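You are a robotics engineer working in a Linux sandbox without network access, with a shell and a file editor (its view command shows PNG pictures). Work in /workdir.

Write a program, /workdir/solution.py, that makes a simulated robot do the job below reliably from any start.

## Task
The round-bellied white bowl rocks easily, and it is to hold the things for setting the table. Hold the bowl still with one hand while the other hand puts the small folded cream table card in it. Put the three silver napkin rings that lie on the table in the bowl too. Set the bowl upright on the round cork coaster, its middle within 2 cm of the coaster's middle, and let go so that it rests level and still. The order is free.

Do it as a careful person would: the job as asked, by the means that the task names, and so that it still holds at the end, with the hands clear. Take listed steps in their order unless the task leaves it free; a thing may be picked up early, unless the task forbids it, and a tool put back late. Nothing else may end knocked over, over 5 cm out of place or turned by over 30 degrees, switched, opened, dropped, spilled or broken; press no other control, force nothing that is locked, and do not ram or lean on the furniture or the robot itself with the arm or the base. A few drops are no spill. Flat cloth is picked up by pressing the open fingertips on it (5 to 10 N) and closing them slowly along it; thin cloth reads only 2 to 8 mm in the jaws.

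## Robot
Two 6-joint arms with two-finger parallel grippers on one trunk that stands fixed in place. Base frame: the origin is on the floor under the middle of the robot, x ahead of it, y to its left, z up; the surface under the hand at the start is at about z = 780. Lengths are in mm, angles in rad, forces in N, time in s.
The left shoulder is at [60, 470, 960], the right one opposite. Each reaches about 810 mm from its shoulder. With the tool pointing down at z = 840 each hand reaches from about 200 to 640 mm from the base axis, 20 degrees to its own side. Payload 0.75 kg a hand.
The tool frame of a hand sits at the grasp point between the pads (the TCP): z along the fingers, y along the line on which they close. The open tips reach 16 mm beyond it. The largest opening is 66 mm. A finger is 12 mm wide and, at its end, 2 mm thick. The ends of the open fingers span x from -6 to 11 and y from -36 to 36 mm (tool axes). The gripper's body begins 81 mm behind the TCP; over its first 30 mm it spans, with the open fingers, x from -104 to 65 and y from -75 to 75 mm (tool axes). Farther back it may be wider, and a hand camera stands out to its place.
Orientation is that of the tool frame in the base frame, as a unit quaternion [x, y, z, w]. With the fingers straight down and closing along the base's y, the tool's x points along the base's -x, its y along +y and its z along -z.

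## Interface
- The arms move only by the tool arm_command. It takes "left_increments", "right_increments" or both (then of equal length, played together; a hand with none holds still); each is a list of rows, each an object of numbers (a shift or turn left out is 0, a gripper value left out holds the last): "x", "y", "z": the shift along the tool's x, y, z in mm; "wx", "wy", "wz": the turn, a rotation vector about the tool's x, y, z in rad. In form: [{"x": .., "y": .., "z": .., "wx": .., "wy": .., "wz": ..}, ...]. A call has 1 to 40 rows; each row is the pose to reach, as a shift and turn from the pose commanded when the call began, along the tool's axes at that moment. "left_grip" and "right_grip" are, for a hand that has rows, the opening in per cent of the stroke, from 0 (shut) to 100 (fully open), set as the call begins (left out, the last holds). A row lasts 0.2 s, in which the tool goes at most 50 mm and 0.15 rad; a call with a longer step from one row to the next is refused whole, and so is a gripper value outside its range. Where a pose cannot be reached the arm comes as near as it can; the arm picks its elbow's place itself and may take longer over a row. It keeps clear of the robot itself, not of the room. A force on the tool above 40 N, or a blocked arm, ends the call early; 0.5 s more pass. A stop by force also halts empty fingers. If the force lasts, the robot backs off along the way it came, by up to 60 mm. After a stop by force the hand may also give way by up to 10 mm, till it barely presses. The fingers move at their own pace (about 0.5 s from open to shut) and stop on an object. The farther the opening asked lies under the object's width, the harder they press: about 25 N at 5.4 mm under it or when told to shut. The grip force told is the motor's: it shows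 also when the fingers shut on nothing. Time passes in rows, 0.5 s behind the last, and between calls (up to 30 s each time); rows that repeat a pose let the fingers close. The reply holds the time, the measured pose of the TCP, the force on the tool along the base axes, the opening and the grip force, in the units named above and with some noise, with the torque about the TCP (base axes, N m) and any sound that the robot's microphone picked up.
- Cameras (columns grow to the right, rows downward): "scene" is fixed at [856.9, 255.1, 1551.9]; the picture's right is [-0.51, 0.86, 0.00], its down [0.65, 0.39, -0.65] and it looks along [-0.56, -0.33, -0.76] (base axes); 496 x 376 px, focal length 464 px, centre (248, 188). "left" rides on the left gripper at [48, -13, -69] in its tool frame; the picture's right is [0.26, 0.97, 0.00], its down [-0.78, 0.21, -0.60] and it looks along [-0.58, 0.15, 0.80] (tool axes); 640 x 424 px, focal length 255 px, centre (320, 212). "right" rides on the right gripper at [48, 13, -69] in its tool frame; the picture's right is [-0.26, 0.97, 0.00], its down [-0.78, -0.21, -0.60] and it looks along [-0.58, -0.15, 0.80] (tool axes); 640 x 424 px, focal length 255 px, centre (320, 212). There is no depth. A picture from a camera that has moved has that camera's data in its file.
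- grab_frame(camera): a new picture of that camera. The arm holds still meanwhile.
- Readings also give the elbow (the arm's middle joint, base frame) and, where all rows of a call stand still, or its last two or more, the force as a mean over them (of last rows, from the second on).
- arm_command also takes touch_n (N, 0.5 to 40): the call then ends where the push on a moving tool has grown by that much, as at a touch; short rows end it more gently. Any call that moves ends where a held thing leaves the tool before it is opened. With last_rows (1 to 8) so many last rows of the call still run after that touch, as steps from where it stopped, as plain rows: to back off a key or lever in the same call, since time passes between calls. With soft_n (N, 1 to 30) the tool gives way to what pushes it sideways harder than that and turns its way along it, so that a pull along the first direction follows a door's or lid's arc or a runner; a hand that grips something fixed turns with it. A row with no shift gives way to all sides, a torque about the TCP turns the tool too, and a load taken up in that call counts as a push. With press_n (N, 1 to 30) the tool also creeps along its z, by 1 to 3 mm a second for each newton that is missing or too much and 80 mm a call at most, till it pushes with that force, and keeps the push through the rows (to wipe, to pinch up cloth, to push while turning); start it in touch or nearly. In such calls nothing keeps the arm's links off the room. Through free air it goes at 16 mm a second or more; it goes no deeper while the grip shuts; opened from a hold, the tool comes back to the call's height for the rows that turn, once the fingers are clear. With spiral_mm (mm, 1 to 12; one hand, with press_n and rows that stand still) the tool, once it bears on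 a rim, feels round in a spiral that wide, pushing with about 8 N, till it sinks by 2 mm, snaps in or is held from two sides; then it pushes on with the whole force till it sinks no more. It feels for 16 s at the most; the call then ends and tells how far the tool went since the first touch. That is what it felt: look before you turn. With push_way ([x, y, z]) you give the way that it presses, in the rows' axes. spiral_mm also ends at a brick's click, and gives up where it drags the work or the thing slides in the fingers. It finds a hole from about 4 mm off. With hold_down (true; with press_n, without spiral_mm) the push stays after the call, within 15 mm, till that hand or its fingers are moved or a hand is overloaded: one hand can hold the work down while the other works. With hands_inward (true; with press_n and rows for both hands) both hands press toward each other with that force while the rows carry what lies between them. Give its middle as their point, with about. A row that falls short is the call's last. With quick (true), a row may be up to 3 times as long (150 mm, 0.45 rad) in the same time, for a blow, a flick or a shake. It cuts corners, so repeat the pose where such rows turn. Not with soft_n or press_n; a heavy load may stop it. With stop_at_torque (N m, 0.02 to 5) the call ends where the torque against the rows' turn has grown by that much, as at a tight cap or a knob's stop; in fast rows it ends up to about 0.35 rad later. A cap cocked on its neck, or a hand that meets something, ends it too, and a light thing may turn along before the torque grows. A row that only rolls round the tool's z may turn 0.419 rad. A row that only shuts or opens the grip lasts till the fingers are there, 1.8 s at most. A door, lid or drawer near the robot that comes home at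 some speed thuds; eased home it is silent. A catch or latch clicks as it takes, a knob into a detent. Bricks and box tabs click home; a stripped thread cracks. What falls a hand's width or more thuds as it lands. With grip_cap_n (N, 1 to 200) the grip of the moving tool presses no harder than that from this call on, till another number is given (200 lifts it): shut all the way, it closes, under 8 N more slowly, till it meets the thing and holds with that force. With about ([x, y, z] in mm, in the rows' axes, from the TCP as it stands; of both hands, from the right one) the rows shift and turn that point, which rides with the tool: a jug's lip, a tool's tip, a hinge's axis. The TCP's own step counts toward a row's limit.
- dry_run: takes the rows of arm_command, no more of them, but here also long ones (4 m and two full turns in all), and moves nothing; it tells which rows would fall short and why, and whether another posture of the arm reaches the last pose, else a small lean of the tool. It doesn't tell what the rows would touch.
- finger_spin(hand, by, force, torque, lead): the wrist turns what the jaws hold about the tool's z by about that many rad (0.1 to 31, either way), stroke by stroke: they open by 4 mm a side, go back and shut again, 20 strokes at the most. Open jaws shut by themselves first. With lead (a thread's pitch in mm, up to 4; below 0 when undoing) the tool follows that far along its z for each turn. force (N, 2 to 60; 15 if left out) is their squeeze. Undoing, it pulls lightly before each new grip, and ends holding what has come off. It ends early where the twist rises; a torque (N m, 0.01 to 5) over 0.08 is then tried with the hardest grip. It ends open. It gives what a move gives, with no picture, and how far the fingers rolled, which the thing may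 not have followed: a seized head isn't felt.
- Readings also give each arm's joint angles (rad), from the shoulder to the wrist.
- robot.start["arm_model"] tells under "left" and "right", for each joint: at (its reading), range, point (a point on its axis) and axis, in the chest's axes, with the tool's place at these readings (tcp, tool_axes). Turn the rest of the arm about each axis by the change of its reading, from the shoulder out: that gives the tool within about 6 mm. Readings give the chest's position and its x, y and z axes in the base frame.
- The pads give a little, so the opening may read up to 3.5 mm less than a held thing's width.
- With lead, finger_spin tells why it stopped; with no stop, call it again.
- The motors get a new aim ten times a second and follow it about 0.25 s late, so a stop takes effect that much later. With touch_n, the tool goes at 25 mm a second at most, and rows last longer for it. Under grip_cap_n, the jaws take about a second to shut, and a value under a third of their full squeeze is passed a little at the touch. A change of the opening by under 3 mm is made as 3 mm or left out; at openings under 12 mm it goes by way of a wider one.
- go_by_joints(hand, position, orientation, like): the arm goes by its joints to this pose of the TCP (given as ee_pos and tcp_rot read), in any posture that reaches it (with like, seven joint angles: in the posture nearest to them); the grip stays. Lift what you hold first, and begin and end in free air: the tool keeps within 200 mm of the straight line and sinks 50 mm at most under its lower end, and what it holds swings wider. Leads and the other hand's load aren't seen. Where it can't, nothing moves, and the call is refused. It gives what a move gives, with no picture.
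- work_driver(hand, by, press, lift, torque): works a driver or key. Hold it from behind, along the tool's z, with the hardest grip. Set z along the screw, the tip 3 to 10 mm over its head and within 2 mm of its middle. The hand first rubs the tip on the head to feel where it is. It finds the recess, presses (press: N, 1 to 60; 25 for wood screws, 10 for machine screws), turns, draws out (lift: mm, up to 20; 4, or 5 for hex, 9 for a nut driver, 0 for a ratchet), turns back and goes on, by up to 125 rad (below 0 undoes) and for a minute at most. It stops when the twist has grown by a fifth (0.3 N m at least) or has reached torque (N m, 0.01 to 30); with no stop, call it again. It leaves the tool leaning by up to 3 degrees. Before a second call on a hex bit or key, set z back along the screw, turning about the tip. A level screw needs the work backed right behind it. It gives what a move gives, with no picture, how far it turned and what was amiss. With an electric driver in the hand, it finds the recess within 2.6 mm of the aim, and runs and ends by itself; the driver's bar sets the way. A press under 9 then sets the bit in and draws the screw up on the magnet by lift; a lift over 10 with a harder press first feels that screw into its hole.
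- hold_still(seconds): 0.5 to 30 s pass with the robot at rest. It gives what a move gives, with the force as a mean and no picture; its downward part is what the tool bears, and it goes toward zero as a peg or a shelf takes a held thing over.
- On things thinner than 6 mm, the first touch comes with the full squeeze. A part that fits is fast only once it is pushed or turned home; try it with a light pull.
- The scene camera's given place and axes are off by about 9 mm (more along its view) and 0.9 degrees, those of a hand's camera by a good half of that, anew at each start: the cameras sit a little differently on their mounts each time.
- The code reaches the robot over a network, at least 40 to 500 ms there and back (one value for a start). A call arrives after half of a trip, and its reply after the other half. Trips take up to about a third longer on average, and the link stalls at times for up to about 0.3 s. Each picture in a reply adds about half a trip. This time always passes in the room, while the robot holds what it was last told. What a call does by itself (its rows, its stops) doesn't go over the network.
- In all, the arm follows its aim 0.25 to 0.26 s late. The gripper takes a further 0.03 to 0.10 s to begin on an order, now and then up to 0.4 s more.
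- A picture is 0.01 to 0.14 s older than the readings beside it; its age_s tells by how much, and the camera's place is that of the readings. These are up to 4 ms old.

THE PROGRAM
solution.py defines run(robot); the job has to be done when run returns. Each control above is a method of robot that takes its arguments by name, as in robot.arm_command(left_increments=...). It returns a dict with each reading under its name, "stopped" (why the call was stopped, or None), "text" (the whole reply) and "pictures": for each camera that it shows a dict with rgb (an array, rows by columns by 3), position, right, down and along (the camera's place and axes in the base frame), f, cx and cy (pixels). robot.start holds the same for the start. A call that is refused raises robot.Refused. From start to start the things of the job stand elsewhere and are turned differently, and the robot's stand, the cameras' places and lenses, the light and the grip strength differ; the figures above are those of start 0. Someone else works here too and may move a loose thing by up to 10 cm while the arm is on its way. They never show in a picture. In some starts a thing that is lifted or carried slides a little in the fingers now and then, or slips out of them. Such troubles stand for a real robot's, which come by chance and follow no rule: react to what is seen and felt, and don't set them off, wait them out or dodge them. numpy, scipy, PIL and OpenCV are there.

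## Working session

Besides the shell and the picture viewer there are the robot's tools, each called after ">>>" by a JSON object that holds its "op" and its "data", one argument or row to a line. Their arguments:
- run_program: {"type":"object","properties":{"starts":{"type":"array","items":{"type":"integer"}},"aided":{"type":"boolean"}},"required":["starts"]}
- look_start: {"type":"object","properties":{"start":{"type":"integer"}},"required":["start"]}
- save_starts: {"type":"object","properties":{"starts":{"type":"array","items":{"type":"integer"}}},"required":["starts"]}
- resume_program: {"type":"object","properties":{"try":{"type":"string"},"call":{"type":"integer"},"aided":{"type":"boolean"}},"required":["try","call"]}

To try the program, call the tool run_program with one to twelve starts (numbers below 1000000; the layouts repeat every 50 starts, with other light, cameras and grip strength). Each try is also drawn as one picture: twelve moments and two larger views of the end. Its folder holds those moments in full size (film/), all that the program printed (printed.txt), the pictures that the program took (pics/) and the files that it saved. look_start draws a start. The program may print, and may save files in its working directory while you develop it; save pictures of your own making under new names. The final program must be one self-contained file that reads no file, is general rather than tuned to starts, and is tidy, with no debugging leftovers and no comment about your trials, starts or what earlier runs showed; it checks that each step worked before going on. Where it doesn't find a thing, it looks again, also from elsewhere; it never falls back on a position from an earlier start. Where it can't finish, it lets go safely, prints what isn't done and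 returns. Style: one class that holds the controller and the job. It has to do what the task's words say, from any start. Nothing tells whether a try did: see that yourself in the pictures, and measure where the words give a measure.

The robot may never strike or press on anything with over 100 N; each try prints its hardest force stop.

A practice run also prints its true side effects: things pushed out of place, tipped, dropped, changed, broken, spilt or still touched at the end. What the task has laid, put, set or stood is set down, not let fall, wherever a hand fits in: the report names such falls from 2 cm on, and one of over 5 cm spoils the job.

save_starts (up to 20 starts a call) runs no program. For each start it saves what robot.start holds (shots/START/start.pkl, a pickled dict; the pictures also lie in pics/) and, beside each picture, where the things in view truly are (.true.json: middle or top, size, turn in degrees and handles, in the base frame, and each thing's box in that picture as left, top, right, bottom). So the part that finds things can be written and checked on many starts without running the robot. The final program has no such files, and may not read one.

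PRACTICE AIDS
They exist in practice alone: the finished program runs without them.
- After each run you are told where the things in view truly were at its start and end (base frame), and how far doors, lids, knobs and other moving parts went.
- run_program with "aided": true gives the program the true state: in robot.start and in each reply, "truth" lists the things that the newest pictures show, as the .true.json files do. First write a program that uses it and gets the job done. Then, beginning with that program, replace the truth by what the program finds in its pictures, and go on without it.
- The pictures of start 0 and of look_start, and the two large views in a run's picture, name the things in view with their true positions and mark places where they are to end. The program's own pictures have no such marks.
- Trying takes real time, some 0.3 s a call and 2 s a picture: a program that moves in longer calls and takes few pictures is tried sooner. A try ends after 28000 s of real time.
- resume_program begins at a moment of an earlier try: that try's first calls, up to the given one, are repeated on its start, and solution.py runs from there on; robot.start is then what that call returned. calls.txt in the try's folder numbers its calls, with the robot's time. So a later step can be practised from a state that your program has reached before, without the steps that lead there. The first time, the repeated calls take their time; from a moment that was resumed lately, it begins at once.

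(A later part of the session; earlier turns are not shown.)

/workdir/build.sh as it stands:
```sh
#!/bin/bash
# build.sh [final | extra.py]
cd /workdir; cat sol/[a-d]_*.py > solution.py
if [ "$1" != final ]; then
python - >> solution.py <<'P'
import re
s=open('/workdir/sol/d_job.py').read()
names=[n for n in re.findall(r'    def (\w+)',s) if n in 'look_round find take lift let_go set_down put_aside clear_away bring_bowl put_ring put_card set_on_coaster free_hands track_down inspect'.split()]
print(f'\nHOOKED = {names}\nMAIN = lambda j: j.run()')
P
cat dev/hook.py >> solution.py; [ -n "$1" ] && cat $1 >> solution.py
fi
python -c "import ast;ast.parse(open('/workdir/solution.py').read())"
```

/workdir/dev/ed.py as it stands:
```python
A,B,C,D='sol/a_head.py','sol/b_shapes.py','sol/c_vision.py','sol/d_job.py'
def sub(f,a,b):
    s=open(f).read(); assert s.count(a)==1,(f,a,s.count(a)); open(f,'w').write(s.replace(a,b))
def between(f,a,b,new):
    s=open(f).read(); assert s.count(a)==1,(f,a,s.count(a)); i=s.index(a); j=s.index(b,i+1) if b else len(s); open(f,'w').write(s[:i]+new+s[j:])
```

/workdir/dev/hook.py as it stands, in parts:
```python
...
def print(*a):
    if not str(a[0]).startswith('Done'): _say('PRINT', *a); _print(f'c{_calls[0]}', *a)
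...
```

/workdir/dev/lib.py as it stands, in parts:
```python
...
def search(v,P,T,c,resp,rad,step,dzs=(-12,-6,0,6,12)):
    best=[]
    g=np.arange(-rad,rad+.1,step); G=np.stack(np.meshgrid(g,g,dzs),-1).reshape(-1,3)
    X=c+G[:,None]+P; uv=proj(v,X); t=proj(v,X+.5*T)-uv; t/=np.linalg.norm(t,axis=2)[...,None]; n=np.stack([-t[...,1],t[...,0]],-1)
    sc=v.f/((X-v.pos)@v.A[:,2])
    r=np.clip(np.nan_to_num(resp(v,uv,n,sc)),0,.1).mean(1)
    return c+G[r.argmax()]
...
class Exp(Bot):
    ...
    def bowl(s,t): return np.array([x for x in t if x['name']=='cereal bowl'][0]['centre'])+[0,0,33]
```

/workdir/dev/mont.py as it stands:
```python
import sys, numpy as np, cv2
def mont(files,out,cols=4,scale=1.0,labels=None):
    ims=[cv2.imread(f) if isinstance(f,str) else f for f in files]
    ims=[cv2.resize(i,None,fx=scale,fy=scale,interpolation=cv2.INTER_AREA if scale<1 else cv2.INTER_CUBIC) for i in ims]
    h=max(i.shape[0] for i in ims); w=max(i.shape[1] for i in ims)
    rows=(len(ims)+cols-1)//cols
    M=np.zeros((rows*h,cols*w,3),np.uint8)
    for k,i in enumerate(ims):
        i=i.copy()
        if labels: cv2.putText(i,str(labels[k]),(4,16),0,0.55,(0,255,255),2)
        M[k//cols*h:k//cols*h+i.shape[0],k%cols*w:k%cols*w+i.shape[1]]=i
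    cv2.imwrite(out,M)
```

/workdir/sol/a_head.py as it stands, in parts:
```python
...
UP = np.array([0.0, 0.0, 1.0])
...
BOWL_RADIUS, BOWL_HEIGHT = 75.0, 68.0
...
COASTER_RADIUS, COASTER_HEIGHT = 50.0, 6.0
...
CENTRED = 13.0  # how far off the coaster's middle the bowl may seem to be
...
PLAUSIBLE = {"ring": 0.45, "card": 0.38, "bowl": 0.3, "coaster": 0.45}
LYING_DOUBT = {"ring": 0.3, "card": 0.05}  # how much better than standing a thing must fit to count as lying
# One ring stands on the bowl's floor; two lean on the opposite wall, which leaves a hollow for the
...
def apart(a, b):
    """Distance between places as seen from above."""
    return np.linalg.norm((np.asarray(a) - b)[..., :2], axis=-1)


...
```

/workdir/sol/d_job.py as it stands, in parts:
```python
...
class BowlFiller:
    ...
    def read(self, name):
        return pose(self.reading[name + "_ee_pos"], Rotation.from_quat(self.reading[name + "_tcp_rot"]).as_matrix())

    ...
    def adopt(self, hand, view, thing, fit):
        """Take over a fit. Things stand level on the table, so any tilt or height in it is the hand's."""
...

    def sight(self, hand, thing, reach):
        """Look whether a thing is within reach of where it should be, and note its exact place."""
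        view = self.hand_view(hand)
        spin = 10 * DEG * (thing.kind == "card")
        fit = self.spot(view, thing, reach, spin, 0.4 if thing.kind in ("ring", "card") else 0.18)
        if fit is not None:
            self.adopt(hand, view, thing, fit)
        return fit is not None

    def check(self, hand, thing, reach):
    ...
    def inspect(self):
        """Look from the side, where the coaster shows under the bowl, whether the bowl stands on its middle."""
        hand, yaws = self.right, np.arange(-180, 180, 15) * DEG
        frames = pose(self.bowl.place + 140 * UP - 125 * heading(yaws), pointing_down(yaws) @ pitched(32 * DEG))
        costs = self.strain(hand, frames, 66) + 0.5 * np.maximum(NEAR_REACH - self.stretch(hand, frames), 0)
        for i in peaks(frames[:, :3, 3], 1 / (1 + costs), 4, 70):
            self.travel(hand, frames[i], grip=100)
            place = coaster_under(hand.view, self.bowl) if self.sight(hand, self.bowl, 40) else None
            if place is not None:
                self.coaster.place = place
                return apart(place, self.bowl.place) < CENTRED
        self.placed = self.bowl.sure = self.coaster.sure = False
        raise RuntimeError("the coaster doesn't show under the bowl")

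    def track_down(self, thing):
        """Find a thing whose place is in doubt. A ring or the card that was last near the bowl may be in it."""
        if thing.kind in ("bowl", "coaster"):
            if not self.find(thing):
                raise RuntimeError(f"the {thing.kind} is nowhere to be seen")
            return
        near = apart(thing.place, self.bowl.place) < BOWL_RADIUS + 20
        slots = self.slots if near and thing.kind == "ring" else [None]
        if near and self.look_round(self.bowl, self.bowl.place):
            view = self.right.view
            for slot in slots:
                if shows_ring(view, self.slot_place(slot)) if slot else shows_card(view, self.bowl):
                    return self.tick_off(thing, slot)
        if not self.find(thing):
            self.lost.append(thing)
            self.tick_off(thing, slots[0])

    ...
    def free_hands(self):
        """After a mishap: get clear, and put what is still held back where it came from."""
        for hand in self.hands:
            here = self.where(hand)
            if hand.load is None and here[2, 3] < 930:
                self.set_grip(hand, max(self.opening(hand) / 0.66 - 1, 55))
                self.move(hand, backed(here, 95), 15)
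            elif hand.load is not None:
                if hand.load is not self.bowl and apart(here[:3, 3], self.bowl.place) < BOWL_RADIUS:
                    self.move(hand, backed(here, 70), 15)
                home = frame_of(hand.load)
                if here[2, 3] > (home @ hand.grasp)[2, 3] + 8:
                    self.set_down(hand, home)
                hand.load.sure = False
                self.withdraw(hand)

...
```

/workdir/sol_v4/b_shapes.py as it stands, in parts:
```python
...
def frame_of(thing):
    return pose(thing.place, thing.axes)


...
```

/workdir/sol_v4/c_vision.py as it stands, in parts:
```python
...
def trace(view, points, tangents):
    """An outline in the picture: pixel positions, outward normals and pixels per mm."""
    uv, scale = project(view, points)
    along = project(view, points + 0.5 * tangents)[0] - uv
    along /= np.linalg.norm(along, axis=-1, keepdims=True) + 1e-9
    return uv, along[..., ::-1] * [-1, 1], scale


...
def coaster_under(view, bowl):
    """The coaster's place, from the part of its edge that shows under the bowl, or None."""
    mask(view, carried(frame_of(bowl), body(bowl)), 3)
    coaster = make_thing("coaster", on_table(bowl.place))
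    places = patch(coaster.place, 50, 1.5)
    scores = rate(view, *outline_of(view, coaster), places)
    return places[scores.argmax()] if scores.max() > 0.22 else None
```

```bash
cd /workdir; tail -62 runs/042_start119/trace.txt | cut -c1-220
```

```text
 344.0 c213       cmd l 12 [354.  21. 894.] o 18.3 F [-15.  13.   2.]
 347.3 c214       cmd l 4 [354.   9. 870.] o 18.3 F [-14.  13.   4.]
 348.8 c215   TRUE before card bowl [357.  -7. 814.] tilt 0 card[ -0.  -9. 858.]t50 ring[-22.  28. 822.]t30 ring[ 27.  22. 820.]t28 ring[ -3. -12. 802.]t0
 348.8 c215 let_go left
 348.8 c216       cmd l 5 [354.   9. 870.] o 36.3 F [ 2. -1. -0.]
 352.1 c217       cmd l 9 [417.  73. 922.] o 36.3 F [-2.  0. -8.]
 354.5 c218   TRUE after bowl [357.  -6. 814.] tilt 0 card[ -1. -10. 839.]t89 ring[-21.  28. 822.]t30 ring[ 28.  22. 820.]t28 ring[ -2. -12. 802.]t0
 354.5 c219       cmd l 5 [417.  74. 923.] o 66.0 F [10. -7. -5.]
 356.6 c220     seek #68 bowl 25 q0.86 s1.00 [358.  -9. 780.] d [-2. -1.  0.] tilt [ 0. -0.] 0.0s
 356.6 c220      shows_card True
 356.6 c220 set_on_coaster
 356.6 c221       cmd l 13 [ 291.  423. 1001.] o 66.0 F [12. -3.  4.]
 360.1 c221 lift right
 360.1 c222       cmd r 6 [387. -75. 868.] o 9.9 F [  7.   6. -12.]
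 361.9 c223       cmd r 12 [ 448. -314.  883.] o 3.1 F [16.  5. -9.]
 365.0 c223 PRINT Mishap: the bowl slid in the right hand.
 365.0 c223 free_hands
 365.0 c223 set_down right
 365.0 c224       cmd r 3 [ 451. -316.  882.] o 3.1 F [-1.  0. -3.]
 366.2 c225       cmd r 5 [ 452. -316.  865.] o 3.1 F [ 1. -1.  2.]
 367.9 c226       cmd r 3 [ 450. -317.  858.] o 3.1 F [-2. -1.  2.]
 369.2 c227   TRUE before bowl bowl [ 419. -254.  820.] tilt 4 card[ -1. -11. 844.]t89 ring[-22.  27. 827.]t29 ring[ 26.  22. 828.]t32 ring[ -1. -12. 808.]t4
 369.2 c227 let_go right
 369.2 c228       cmd r 5 [ 450. -316.  858.] o 27.9 F [ 2. -1.  4.]
 371.3 c229       cmd r 9 [ 456. -335.  946.] o 27.9 F [ 6.  1. -5.]
 373.7 c230   TRUE after bowl [ 418. -251.  820.] tilt 10 card[ -4. -11. 843.]t89 ring[-23.  28. 824.]t30 ring[ 26.  22. 830.]t37 ring[ -0. -12. 808.]t10
 373.7 c230 track_down bowl[ 419. -250.]
 373.7 c230 find bowl[ 419. -250.]
 373.7 c230 look_round bowl[ 419. -250.]
 373.7 c231       cmd r 5 [ 388. -271.  999.] o 66.0 F [14.  8.  1.]
 375.6 c232     seek #71 bowl 135 q1.00 s0.92 [ 420. -255.  784.] d [ 1. -5.  4.] tilt [9. 3.] 1.0s
 375.6 c232 set_on_coaster
 375.6 c232 take bowl[ 409. -224.]
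 375.6 c233       cmd r 4 [ 443. -315.  974.] o 36.0 F [-14.  -3.  -2.]
 378.2 c234       cmd r 3 [ 446. -304.  942.] o 36.0 F [2. 0. 6.]
 379.5 c235     seek #72 bowl 35 q1.00 s0.47 [ 415. -232.  788.] d [ 6. -8.  8.] tilt [ 1. -0.] 0.1s
 379.5 c236       cmd r 5 [ 447. -304.  892.] o 36.0 F [ 2. -1.  6.]
 381.5 c237     seek #73 bowl 15 q1.00 s0.39 [ 418. -239.  779.] d [ 3. -9. -1.] tilt [0. 0.] 0.0s
 381.5 c238       cmd r 5 [ 448. -304.  858.] o 36.0 F [ 3. -0.  7.]
 383.4 c239       cmd r 2 [ 444. -303.  854.] o 36.0 F [ 5. -1.  6.]
 384.4 c240       cmd r 5 [ 444. -302.  854.] o 9.9 F [-3. -3.  4.]
 386.3 c240 lift right
 386.3 c241       cmd r 6 [ 441. -302.  887.] o 9.9 F [  2.   1. -14.]
 388.1 c242       cmd r 2 [ 444. -315.  897.] o 9.9 F [17.  6. -7.]
 389.2 c243     seek #74 coaster 35 q0.85 s0.27 [ 432. -281.  771.] d [-8. 22. -9.] tilt [-0. -0.] 0.1s
 389.2 c244       cmd r 2 [ 444. -311.  895.] o 9.9 F [ 5.  0. -4.]
 390.5 c245     seek #75 coaster 15 q0.75 s0.33 [ 433. -282.  779.] d [ 0. -0. -1.] tilt [-0. -0.] 0.0s
 390.5 c245 set_down right
 390.5 c246       cmd r 3 [ 456. -344.  896.] o 9.9 F [-10.  -2.  -7.]
 392.0 c247       cmd r 4 [ 459. -343.  877.] o 9.9 F [2. 1. 2.]
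 393.5 c248       cmd r 6 [ 460. -346.  852.] o 9.9 F [ 3. -1.  7.]
 395.4 c249       cmd r 2 [ 457. -346.  847.] o 9.9 F [ 3. -1.  5.]
 396.4 c250   TRUE before bowl bowl [ 429. -283.  820.] tilt 1 card[ -3. -11. 843.]t91 ring[-24.  27. 829.]t33 ring[ 24.  24. 827.]t29 ring[ -2. -12. 808.]t1
 396.4 c250 let_go right
 396.4 c251       cmd r 5 [ 454. -346.  845.] o 27.9 F [2. 1. 5.]
 398.5 c252       cmd r 9 [ 460. -365.  933.] o 27.9 F [ 1.  0. -9.]
 400.9 c253   TRUE after bowl [ 429. -283.  820.] tilt 0 card[ -3. -11. 843.]t91 ring[-23.  27. 829.]t32 ring[ 25.  23. 827.]t28 ring[ -2. -12. 808.]t0
 400.9 c253 inspect
 400.9 c254       cmd r 11 [ 400. -400.  938.] o 66.0 F [14. -1. -0.]
 404.1 c255     seek #78 bowl 40 q0.50 s0.88 [ 447. -260.  771.] d [ 14.  22. -15.] tilt [1. 1.] 0.1s
 404.1 c255      coaster_under [ 442. -263.  780.] [ 445. -257.  786.]
 404.1 c256       cmd r 13 [ 292. -423.  999.] o 66.0 F [10.  3.  0.]
```

```bash
cd /workdir; cat sol/c_vision.py; cat dev/v.py
```

```text
# ---------------------------------------------------------------- pictures

def make_view(picture):
    """A picture's camera with three channels: brightness, red over blue, and green tinge."""
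    rgb = np.asarray(picture["rgb"], np.float32)
    red, green, blue = np.log(cv2.GaussianBlur(rgb, (0, 0), 0.7) + 10).transpose(2, 0, 1)
    tinge = cv2.GaussianBlur(green - 0.6 * red - 0.4 * blue, (0, 0), 1.0)
    return SimpleNamespace(
        place=np.array(picture["position"], float),
        axes=np.array([picture["right"], picture["down"], picture["along"]], float).T,
        focal=picture["f"], centre=np.array([picture["cx"], picture["cy"]]),
        pixels=np.dstack([(red + green + blue) / 3, red - blue, tinge,
                          cv2.dilate(rgb[..., 0], np.ones((3, 3))) < 252]).astype(np.float32))


def project(view, points):
    """Pixel positions of points, and the pixels per mm there."""
    local = (points - view.place) @ view.axes
    scale = view.focal / np.maximum(local[..., 2:], 1.0)
    return local[..., :2] * scale + view.centre, scale


def sample(view, uv):
    """The channels at pixel positions; NaN outside the picture and where it is masked."""
    flat = np.clip(uv, -9, 9999).astype(np.float32).reshape(-1, uv.shape[-2], 2)
    parts = [cv2.remap(view.pixels, flat[i:i + 30000], None, cv2.INTER_LINEAR,
                       borderValue=(np.nan,) * 4) for i in range(0, len(flat), 30000)]
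    values = np.concatenate(parts).reshape(uv.shape[:-1] + (4,))
    return SimpleNamespace(bright=values[..., 0], warm=values[..., 1], green=values[..., 2],
                           unclipped=values[..., 3])


def mask(view, points, margin=2):
    """Blank out the convex hull of points."""
    cover = np.zeros(view.pixels.shape[:2], np.uint8)
    uv = np.clip(project(view, points)[0], -9999, 9999)
    cv2.fillConvexPoly(cover, cv2.convexHull(uv.astype(np.int32)), 1)
    view.pixels[cv2.dilate(cover, np.ones((2 * margin + 1,) * 2, np.uint8)) > 0] = np.nan


def table_colour(view):
    """The channels' usual values on the bare table."""
    top = sample(view, project(view, grid(np.arange(270, 600, 8), np.arange(-440, 440, 8), [TABLE]))[0])
    wood = top.warm > np.nanpercentile(top.warm, 70) - 0.15
    clear = wood & (top.unclipped >= np.percentile(top.unclipped[wood], 95))
    return SimpleNamespace(bright=np.median(top.bright[wood]), warm=np.median(top.warm[clear]),
                           green=np.median(top.green[clear]))


def trace(view, points, tangents):
    """An outline in the picture: pixel positions, outward normals and pixels per mm."""
    uv, scale = project(view, points)
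    along = project(view, points + 0.5 * tangents)[0] - uv
    along /= np.linalg.norm(along, axis=-1, keepdims=True) + 1e-9
    return uv, along[..., ::-1] * [-1, 1], scale


# Each of these tells how well a pixel fits a thing's outline: 1 or more is a clear fit.

def finger_edge(view, uv, out, scale):
    return (sample(view, uv - 1.2 * out).bright - sample(view, uv + 1.2 * out).bright) / 0.4


def ring_edge(view, uv, out, scale):
    """The ring's polished lip is a thin colourless line between reflections of the table."""
    step = np.maximum(2.0, 1.7 * scale) * out
    inner, a, b, c, outer = (sample(view, uv + k * step) for k in (-1, -0.3, 0, 0.3, 1))
    return (np.minimum(inner.warm, outer.warm) - (a.warm + 2 * b.warm + c.warm) / 4) / 0.08


def far_ring_edge(view, uv, out, scale):
    """From afar a ring is a dark hole with a lighter lip."""
    inner, lip, outer = (sample(view, uv + k * scale * out) for k in (-7, 0, 12))
    dark = (np.minimum(lip.bright, outer.bright + 0.15) - inner.bright) / 0.25
    grey = (np.minimum(inner.warm, outer.warm + 0.03) - lip.warm) / 0.08
    wood = (outer.green > view.table.green - 0.05) & (outer.bright > view.table.bright - 0.8)
    return (np.clip(dark, -1, 1) + np.clip(grey, -1, 1)) / 2 * wood


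def bowl_edge(view, uv, out, scale):
    """The bowl's lip is white, and whiter than whatever lies behind it."""
    inner, outer = sample(view, uv - 1.5 * out), sample(view, uv + 1.5 * out)
    step = np.maximum(outer.warm - inner.warm, 0) + 0.5 * (inner.bright - outer.bright)
    return step / 0.2 * (inner.bright > view.table.bright - 0.6) * (inner.warm < view.table.warm - 0.1)


def coaster_edge(view, uv, out, scale):
    """Cork is more orange than the table all the way in, and speckled."""
    step = np.maximum(1.5, 1.5 * scale) * out
    inner, outer = ([sample(view, uv + side * k * step) for k in (1, 2, 3)] for side in (-1, 1))
    rise = np.min([pixel.warm for pixel in inner], 0) - np.max([pixel.warm for pixel in outer], 0)
    rise = 0.5 * rise + 0.5 * (inner[0].warm - outer[0].warm)
    return rise / 0.13 * (inner[1].green > view.table.green - 0.05) * (inner[1].warm > view.table.warm + 0.08)


def card_edge(view, uv, out, scale):
    """The card is a shade greener than the table, and its edges are sharp."""
    inner, outer = sample(view, uv - 1.7 * out), sample(view, uv + 1.7 * out)
    behind = np.where(outer.unclipped > 0.5, outer.green, view.table.green)
    tinge = (inner.green - behind) / 0.04 * inner.unclipped
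    sharp = (abs(inner.bright - outer.bright) + abs(inner.warm - outer.warm)) / 0.25
    return (0.7 * np.clip(tinge, 0, 2) + 0.5 * np.minimum(sharp, 1)) * like_paper(view, inner)


def like_paper(view, pixel):
    return ((pixel.green > view.table.green + 0.012) & (pixel.bright > view.table.bright - 0.8)
            & (pixel.warm < view.table.warm + 0.15))


def paper_near(view, places):
    """Whether there is any card colour at a card's height over each place."""
    core = places[:, None] + np.outer((25, 35, 45), UP)
    return like_paper(view, sample(view, project(view, core)[0])).any(1)


def card_outline(view, place, corners, count=8):
    """The parts of the card's edges that have card on one side only in this view."""
    leaves = project(view, place + corners)[0].astype(np.float32)[LEAVES]

    def covered(pixel):
        return any(cv2.pointPolygonTest(leaf, tuple(pixel.tolist()), False) > 0 for leaf in leaves)

    points, tangents = [], []
    for a, b in (0, 1), (1, 2), (2, 3), (3, 0), (1, 4), (4, 5), (5, 0):
        along = (corners[b] - corners[a]) / np.linalg.norm(corners[b] - corners[a])
        line = corners[a] + np.linspace(0.1, 0.9, count)[:, None] * (corners[b] - corners[a])
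        for point, pixel, out in zip(line, *trace(view, place + line, along)[:2]):
            side = covered(pixel - 2 * out) - covered(pixel + 2 * out)
            if side:
                points.append(point)
                tangents.append(side * along)
    return np.array(points).reshape(-1, 3), np.array(tangents).reshape(-1, 3)


def rate(view, outline, edge, places):
    """How much of an outline shows at each of the places (0 to 1)."""
    points, tangents = outline
    fits = edge(view, *trace(view, places[:, None] + points, tangents))
    seen = np.isfinite(fits).sum(1)
    return np.clip(np.nan_to_num(fits), 0, 1).sum(1) / np.maximum(seen, 0.5 * len(points))


def peaks(places, scores, count, spacing):
    """Indices of the best places, no two of them nearer than spacing."""
    scores, best = scores.copy(), []
    while len(best) < count and scores.max(initial=0) > 0:
        best.append(scores.argmax())
        scores[apart(places, places[best[-1]]) < spacing] = 0
    return best


def refine(view, outline, edge, place, start, slack):
    """Shift and turn an outline from start onto the picture's edges; slack is its spread about place.

    Gives the new place, the turn, the share of the outline seen and the share of that which fits.
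    """
    points, tangents = outline
    middle = points.mean(0)
    change, slack = np.r_[start - place, 0, 0, 0], np.asarray(slack, float)

    def placed(by, local=points):
        return place + middle + by[:3] + (local - middle) @ turn(by[3:]).T

    for reach in (8, 6, 4, 3, 2):
        uv, out, scale = trace(view, placed(change), tangents @ turn(change[3:]).T)
        steps = np.arange(-reach, reach + 0.1, 0.5)
        fits = edge(view, uv[:, None] + steps[:, None] * out[:, None], out[:, None], scale[:, None])
        seen = np.isfinite(fits[:, len(steps) // 2])
        fits = np.nan_to_num(fits, nan=-1)
        best = fits.argmax(1)
        found = (fits.max(1) > 0.3) & (best > 0) & (best < len(steps) - 1)
        goals = uv + steps[best, None] * out
        for _ in range(3):
            now = project(view, placed(change))[0]
            errors = ((goals - now) * out).sum(1)
            slopes = np.stack([((project(view, placed(change + nudge))[0] - now) * out).sum(1) / nudge.sum()
                               for nudge in np.diag([0.1] * 3 + [0.001] * 3)], 1)
            weights = found / (1 + (errors / max(0.8, reach / 4)) ** 2) ** 2
            change += np.linalg.solve(slopes.T @ (slopes * weights[:, None]) + np.diag(slack ** -2),
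                                      slopes.T @ (weights * errors) - change / slack ** 2)
    good = np.clip(fits.max(1), 0, 1) * (found & (abs(errors) < 1.2))
    return SimpleNamespace(place=placed(change, np.zeros(3)), turn=turn(change[3:]), seen=seen.mean(),
                           quality=good.sum() / max(seen.sum(), 0.25 * len(seen)))


def outline_of(view, thing):
    """What to look for: a thing's outline about its place, and the test for its edge."""
    if thing.kind == "card":
        return card_outline(view, thing.place, card_corners(thing.lying) @ thing.axes.T), card_edge
    if thing.kind == "bowl":
        return circle(BOWL_RADIUS - 0.5, BOWL_HEIGHT - 1), bowl_edge
    if thing.kind == "coaster":
        points, tangents = circle(COASTER_RADIUS, 0, 48)
        points[points @ (view.place - thing.place) < 0, 2] = COASTER_HEIGHT
        return (points, tangents), coaster_edge
    points, tangents = circle(RING_RADIUS - 2, RING_HEIGHT, 48)
    return (points @ thing.axes.T, tangents @ thing.axes.T), ring_edge


def lying_ring_among(view, places):
    """A ring on its side mirrors the room, so it shows as a patch greyer than the wood all round it."""
    inner, outer = (sample(view, project(view, places[:, None] + RING_RADIUS * UP + offsets)[0]).warm
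                    for offsets in (patch(0 * UP, 20, 4), circle(38, 0, 24)[0]))
    wood = np.minimum(np.percentile(np.nan_to_num(outer), 10, axis=1, keepdims=True), view.table.warm + 0.05)
    scores = (inner < wood - 0.06).mean(1)
    best = (scores > scores.max() - 0.03) & (apart(places, places[scores.argmax()]) < RING_RADIUS)
    return SimpleNamespace(place=places[best].mean(0), axes=np.eye(3), seen=1.0, quality=scores.max())


def seek(view, thing, reach, spin=0.0, allowed=None):
    """The best fit for a thing within reach of its place and spin of its turn, or None."""
    scale = project(view, thing.place + 30 * UP)[1][0]
    heights = (-18, -9, 0, 9, 18) if thing.kind == "bowl" and reach > 20 else (-8, 0, 8)
    places = patch(thing.place, reach, np.clip(1.6 / scale, 1.2, 3.0), heights)
    if allowed is not None:
        places = places[allowed(places)]
    if thing.kind == "card" and reach > 50 and len(places):
        places = places[paper_near(view, places)]
    if not len(places):
        return None
    if thing.kind == "ring" and thing.lying:
        return lying_ring_among(view, places[places[:, 2] == thing.place[2]])
    turns = [turn(angle * UP) @ thing.axes for angle in np.linspace(-spin, spin, int(spin / (5 * DEG)) + 1)]
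    scores = []
    for axes in turns:
        (points, tangents), edge = outline_of(view, moved(thing, axes=axes))
        scores.append(rate(view, (points[::2], tangents[::2]), edge, places))
    scores, fits = np.array(scores), []
    tilt = 0.02 if thing.kind == "ring" or reach < 20 else 0.05
    slack = [reach / 3] * 2 + [min(reach / 3, 12), tilt, tilt, 0.1 if spin else 0.001]
    for i in peaks(places, scores.max(0), 4, 8):
        guess = moved(thing, places[i], turns[scores[:, i].argmax()])
        fit = refine(view, *outline_of(view, guess), thing.place, guess.place, slack)
        fit.axes = fit.turn @ guess.axes
        fits.append(fit)
    return max(fits, key=lambda fit: fit.quality * min(fit.seen + 0.3, 1), default=None)


def shows_ring(view, place):
    """Whether a ring's edges break up the smooth inside of the bowl at a place."""
    uv, scale = project(view, patch(place, 20, 2))
    edges = np.max([abs(sample(view, uv + 2 * scale * way).bright + sample(view, uv - 2 * scale * way).bright
                        - 2 * sample(view, uv).bright) for way in np.eye(2)], 0)
    return (edges > 0.15).sum() > 0.2 * max(np.isfinite(edges).sum(), 0.3 * len(edges))


def shows_card(view, bowl):
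    """Whether a good part of the bowl's mouth is cream rather than white or silver."""
    inside = sample(view, project(view, patch(bowl.place + BOWL_HEIGHT * UP, BOWL_RADIUS - 7, 3))[0])
    cream = inside.green - view.table.green + 0.2 * (inside.warm - view.table.warm)
    return (cream > 0.012).sum() > 0.2 * max(np.isfinite(cream).sum(), 0.3 * len(cream))


def coaster_under(view, bowl):
    """The coaster's place, from the part of its edge that shows under the bowl, or None."""
    mask(view, carried(frame_of(bowl), body(bowl)), 3)
    coaster = make_thing("coaster", on_table(bowl.place))
    places = patch(coaster.place, 50, 1.5)
    scores = rate(view, *outline_of(view, coaster), places)
    return places[scores.argmax()] if scores.max() > 0.22 else None
# v.py RUN "[idx]" cols scale : pictures of a try with the fits drawn in
import sys,pickle,cv2,glob,numpy as np; sys.path.insert(0,'/workdir/dev')
from mont import mont
ims=[];lab=[]
for run in sorted(glob.glob(f'/workdir/runs/{sys.argv[1]}')):
  L=pickle.load(open(run+'/log2.pkl','rb')); n=len(L)
  for i in eval(sys.argv[2]):
    if i>=n: continue
    l=L[i]; im=cv2.imdecode(l['pic']['rgb'],1)[:,:,::-1].copy()
    for k,q,uv in l['fits']:
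        for u in np.clip(uv,-99,9999): cv2.circle(im,(int(u[0]),int(u[1])),1,(0,255,0) if q>.5 else (0,0,255),-1)
    ims.append(im); lab.append(f"{run.split('start')[-1]}#{i%n} "+' '.join(f'{k[:2]}{q:.2f}' for k,q,_ in l['fits']))
mont(ims,'/workdir/dev/m.png',int(sys.argv[3]) if len(sys.argv)>3 else 5,float(sys.argv[4]) if len(sys.argv)>4 else .5,lab)
```

```bash
cd /workdir; python - <<'P'
import glob,re
qs=[]
for f in sorted(glob.glob('runs/0[2-4]*/trace.txt')):
    L=open(f).read().split('\n')
    for i,l in enumerate(L):
        if l.endswith(' inspect'):
            for m in L[i+1:i+8]:
                g=re.search(r'seek #\d+ bowl 40 q([\d.]+) s([\d.]+).*d \[(.*?)\] tilt \[(.*?)\]',m)
                if g: qs.append((float(g[1]),float(g[2]),g[3],g[4],f.split('/')[1])); break
qs.sort(); print(len(qs)); [print(q) for q in qs[:12]]
import numpy as np; print(np.percentile([q[0] for q in qs],[5,25,50,75]))
P
grep -l "slid in" runs/0[2-4]*/trace.txt; python dev/v.py 042_start119 "[71,74,75,78]" 2 0.8
```

```text
54
(0.17, 0.82, '-8.  7.  4.', '-1.  1.', '028_start31')
(0.5, 0.88, ' 14.  22. -15.', '1. 1.', '042_start119')
(0.75, 0.89, '-10.  -7. -16.', ' 3. -2.', '028_start37')
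(0.8, 0.72, '-15.  -7.   6.', '-1. -4.', '028_start35')
(0.8, 0.96, '16. 12.  1.', '-2.  3.', '028_start38')
(0.87, 0.76, ' 9. -3.  4.', '-1.  1.', '039_start113')
(0.88, 0.79, ' 4. -4. -7.', '1. 1.', '028_start33')
(0.9, 0.89, ' -6.  -1. -13.', ' 5. -4.', '042_start122')
(0.91, 0.79, '-8.  1. -7.', ' 0. -1.', '035_start54')
(0.92, 0.78, '11. 11. -1.', '-1.  0.', '028_start31')
(0.92, 0.82, ' 2. 11. -2.', '-0. -0.', '042_start121')
(0.92, 0.83, '-6.  0. -6.', ' 1. -1.', '033_start54')
[0.7825 0.93   0.98   1.    ]
runs/031_start54/trace.txt
runs/032_start72/trace.txt
runs/035_start54/trace.txt
runs/036_start54/trace.txt
runs/039_start107/trace.txt
runs/039_start118/trace.txt
runs/039_start119/trace.txt
runs/042_start119/trace.txt
runs/042_start122/trace.txt
runs/042_start123/trace.txt
```

View /workdir/dev/m.png

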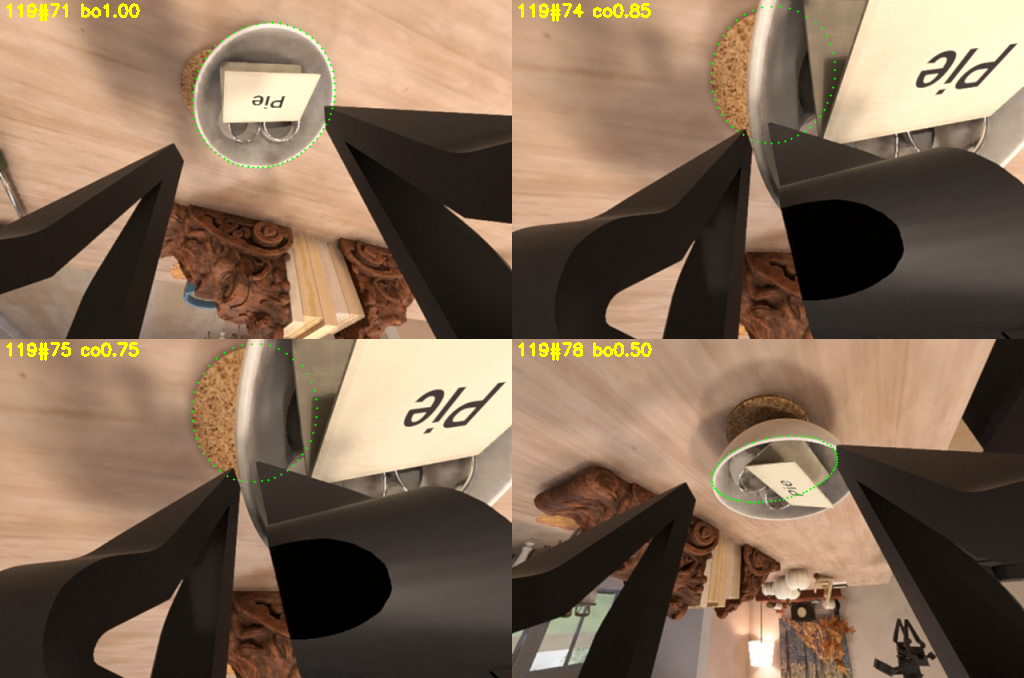

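```bash
cd /workdir; python - <<'P'
exec(open('dev/ed.py').read())
sub(A,"""LYING_DOUBT = {""","""BEYOND_DOUBT = 0.68  # for the bowl, in the last look at it
LYING_DOUBT = {""")
sub(D,"""    def sight(self, hand, thing, reach):""","""    def sight(self, hand, thing, reach, quality=0.0):""")
sub(D,"""        if fit is not None:
            self.adopt(hand, view, thing, fit)
        return fit is not None
""","""        if fit is None or fit.quality < quality:
            return False
        self.adopt(hand, view, thing, fit)
        return True
""")
between(D,"""            place = coaster_under(hand.view, self.bowl) if""","""    def track_down""","""            if self.sight(hand, self.bowl, 40, BEYOND_DOUBT):
                place = coaster_under(hand.view, self.bowl)
                self.placed = self.coaster.sure = place is not None
                if self.placed:
                    self.coaster.place = place
                    return apart(place, self.bowl.place) < CENTRED
        self.bowl.sure = False
        raise RuntimeError("the bowl doesn't show on the coaster")

""")
sub(D,"""                home = frame_of(hand.load)
""","""                home = frame_of(hand.load)
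                if hand.load is self.bowl and apart(self.bowl.place, self.coaster.place) < BOWL_RADIUS + 20:
                    home[:3, 3] = self.coaster.place + COASTER_HEIGHT * UP  # on its edge the bowl would tip
                    self.placed = not self.loose
""")
P
cat sol/b_shapes.py
```

```text
# ---------------------------------------------------------------- shapes

def make_thing(kind, place, yaw=0.0, lying=False):
    """A thing on the table. It is sure once a hand's camera has seen it, and may lie once it can have toppled."""
    return SimpleNamespace(kind=kind, place=np.array(place, float), axes=turn(yaw * UP), lying=lying,
                           may_lie=kind == "card", sure=False)


def card_corners(lying):
    """The two ends of the fold, then the free corners of each leaf; the fold runs along x."""
    x, y = CARD_LENGTH / 2, CARD_WIDTH / 2
    corners = np.array([[-x, 0, CARD_HEIGHT], [x, 0, CARD_HEIGHT],
                        [x, y, 0], [-x, y, 0], [x, -y, 0], [-x, -y, 0]])
    if lying:
        corners = corners @ turn([np.pi / 2 + np.arctan2(y, CARD_HEIGHT), 0, 0]).T
        corners -= [0, corners[:, 1].min() / 2 + corners[:, 1].max() / 2, corners[:, 2].min()]
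    return corners


def body(thing):
    """Points on a thing's surface, in its own frame."""
    if thing.kind == "card":
        corners = card_corners(thing.lying)
        return np.vstack([corners * [share, 1, 1] for share in (1, 0.5, 0)])
    profile = {"bowl": BOWL_PROFILE, "coaster": ((COASTER_RADIUS, 0), (COASTER_RADIUS, COASTER_HEIGHT)),
               "ring": ((RING_RADIUS, 0), (RING_RADIUS, 2 * RING_RADIUS if thing.lying else RING_HEIGHT))}
    return np.vstack([circle(radius, height, 16)[0] for radius, height in profile[thing.kind]])


def gap(thing, points):
    """How far points are from the box or cylinder round a thing."""
    local, shape = (points - thing.place) @ thing.axes, body(thing)
    if thing.kind == "card":
        beyond = abs(local) - abs(shape).max(0)
    else:
        beyond = np.stack([apart(local, 0) - apart(shape, 0).max(), local[..., 2] - shape[:, 2].max()], -1)
    return np.linalg.norm(np.maximum(beyond, 0), axis=-1)


def finger_points(opening, side):
    """Corners of a finger's cross-sections from its tip to the rail, in the tool frame."""
    return np.array([[x, side * (opening / 2 + y), TIP_Z - d] for d in (0, 15, 30, 45, 60, 86)
                     for x in (8.3 + 0.21 * d, -1.4 - 0.35 * d) for y in (0.07 * d, min(2.2 + 0.42 * d, 30))])


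def hand_points(opening):
    """Points on a hand's surface, in the tool frame."""
    rail = grid([-33, 0, 33], np.arange(-75, 76, 25), [-70, -100])
    camera = grid([45, 66], [-32, 0, 32], [-62, -82])
    motor = grid([-104, -77, -50], [-22, 22], [-92, -140])
    wrist = grid([-35, 35], [-40, 40], [-160, -230])
    return np.vstack([finger_points(opening, -1), finger_points(opening, 1), rail, camera, motor, wrist])


def finger_outline(opening):
    """The edges of both fingertips as the hand's camera sees them, in the tool frame."""
    points, tangents = [], []
    for side in (-1, 1):
        y = side * (opening / 2 + 0.1)
        for start, way, steps, sense in (
                ([8.34, y + 2.2 * side, 15.84], [0.208, 0.419 * side, -1], range(3, 31, 3), side),
                ([8.34, y, 15.84], [-1, 0, 0], (3, 5, 7), -side),
                ([-1.41, y, 15.84], [-0.349, 0.094 * side, -1], range(3, 31, 3), -side)):
            points += [start + step * np.array(way) for step in steps]
            tangents += [sense * np.array(way)] * len(steps)
    return np.array(points), np.array(tangents)


def moved(thing, place=None, axes=None):
    """A copy of a thing with another place or turn."""
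    return SimpleNamespace(kind=thing.kind, lying=thing.lying, place=thing.place if place is None else place,
                           axes=thing.axes if axes is None else axes)


def handling(thing):
    return HANDLING["lying " * thing.lying + thing.kind]


def frame_of(thing):
    return pose(thing.place, thing.axes)


def grips(thing):
    """The tool poses in which a thing can be taken, in its own frame, and what speaks against each."""
    if thing.kind == "bowl":
        sides = np.arange(-180, 180, 10) * DEG
        axes = pointing_down(sides + np.pi / 2) @ turn([-14 * DEG, 0, 0])
        rim = (BOWL_RADIUS - 2) * heading(sides) + (BOWL_HEIGHT - 1) * UP
        return pose(rim - axes @ [PAD_X, 0, TIP_Z - 26], axes), np.zeros(len(sides))
    if thing.kind == "card" and thing.lying:  # by the faces of the leaf that stands up
        yaw, steeper, pitch = grid([0, 180], range(5, 21, 5), (0, 10, 20, 30, 40)).T * DEG
        fold, edge = card_corners(True)[[0, 3]] * [0, 1, 1]
        axes = turn(np.outer(steeper - 45 * DEG, [1, 0, 0])) @ pointing_down(yaw) @ pitched(pitch)
        dislike = (steeper + 0.05 * yaw + abs(pitch - 20 * DEG)) / DEG
        return pose(0.15 * fold + 0.85 * edge - 20 * heading(yaw), axes), dislike
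    if thing.kind == "card":  # squarely across the fold, or the wedge slips out
        yaws = np.array([0, np.pi])
        return pose((CARD_HEIGHT - 12) * UP - 20 * heading(yaws), pointing_down(yaws) @ pitched(20 * DEG)), 0 * yaws
    yaw, pitch, side = grid(range(0, 360, 15), range(0, 46, 5), (-8, 0, 8)).T * DEG
    axes = pointing_down(yaw) @ turn(np.c_[side, -pitch, 0 * yaw])
    return pose(21 * UP - axes @ [PAD_X, 0, TIP_Z - 7], axes), (0.2 * pitch + abs(side)) / DEG
```

```bash
cd /workdir
./build.sh; python dev/mock.py "range(3)" 2>&1 | tail -3
```

```text
0 [360. -20.] cL40> bR3 rL0 rL6 rL7 bR4 cL0 | 90 6 clear_aw 585 0.48 put_asid
1 [360. -40.] bR4 rL2 rL0 rL21 bR4 cL9 | 80 24 set_on_c 589 0.62 inspect
2 [360. -20.] bR1 rL0 rL1 rL5 bR4 cL9 | 76 26 put_ring 585 0.64 put_ring
```

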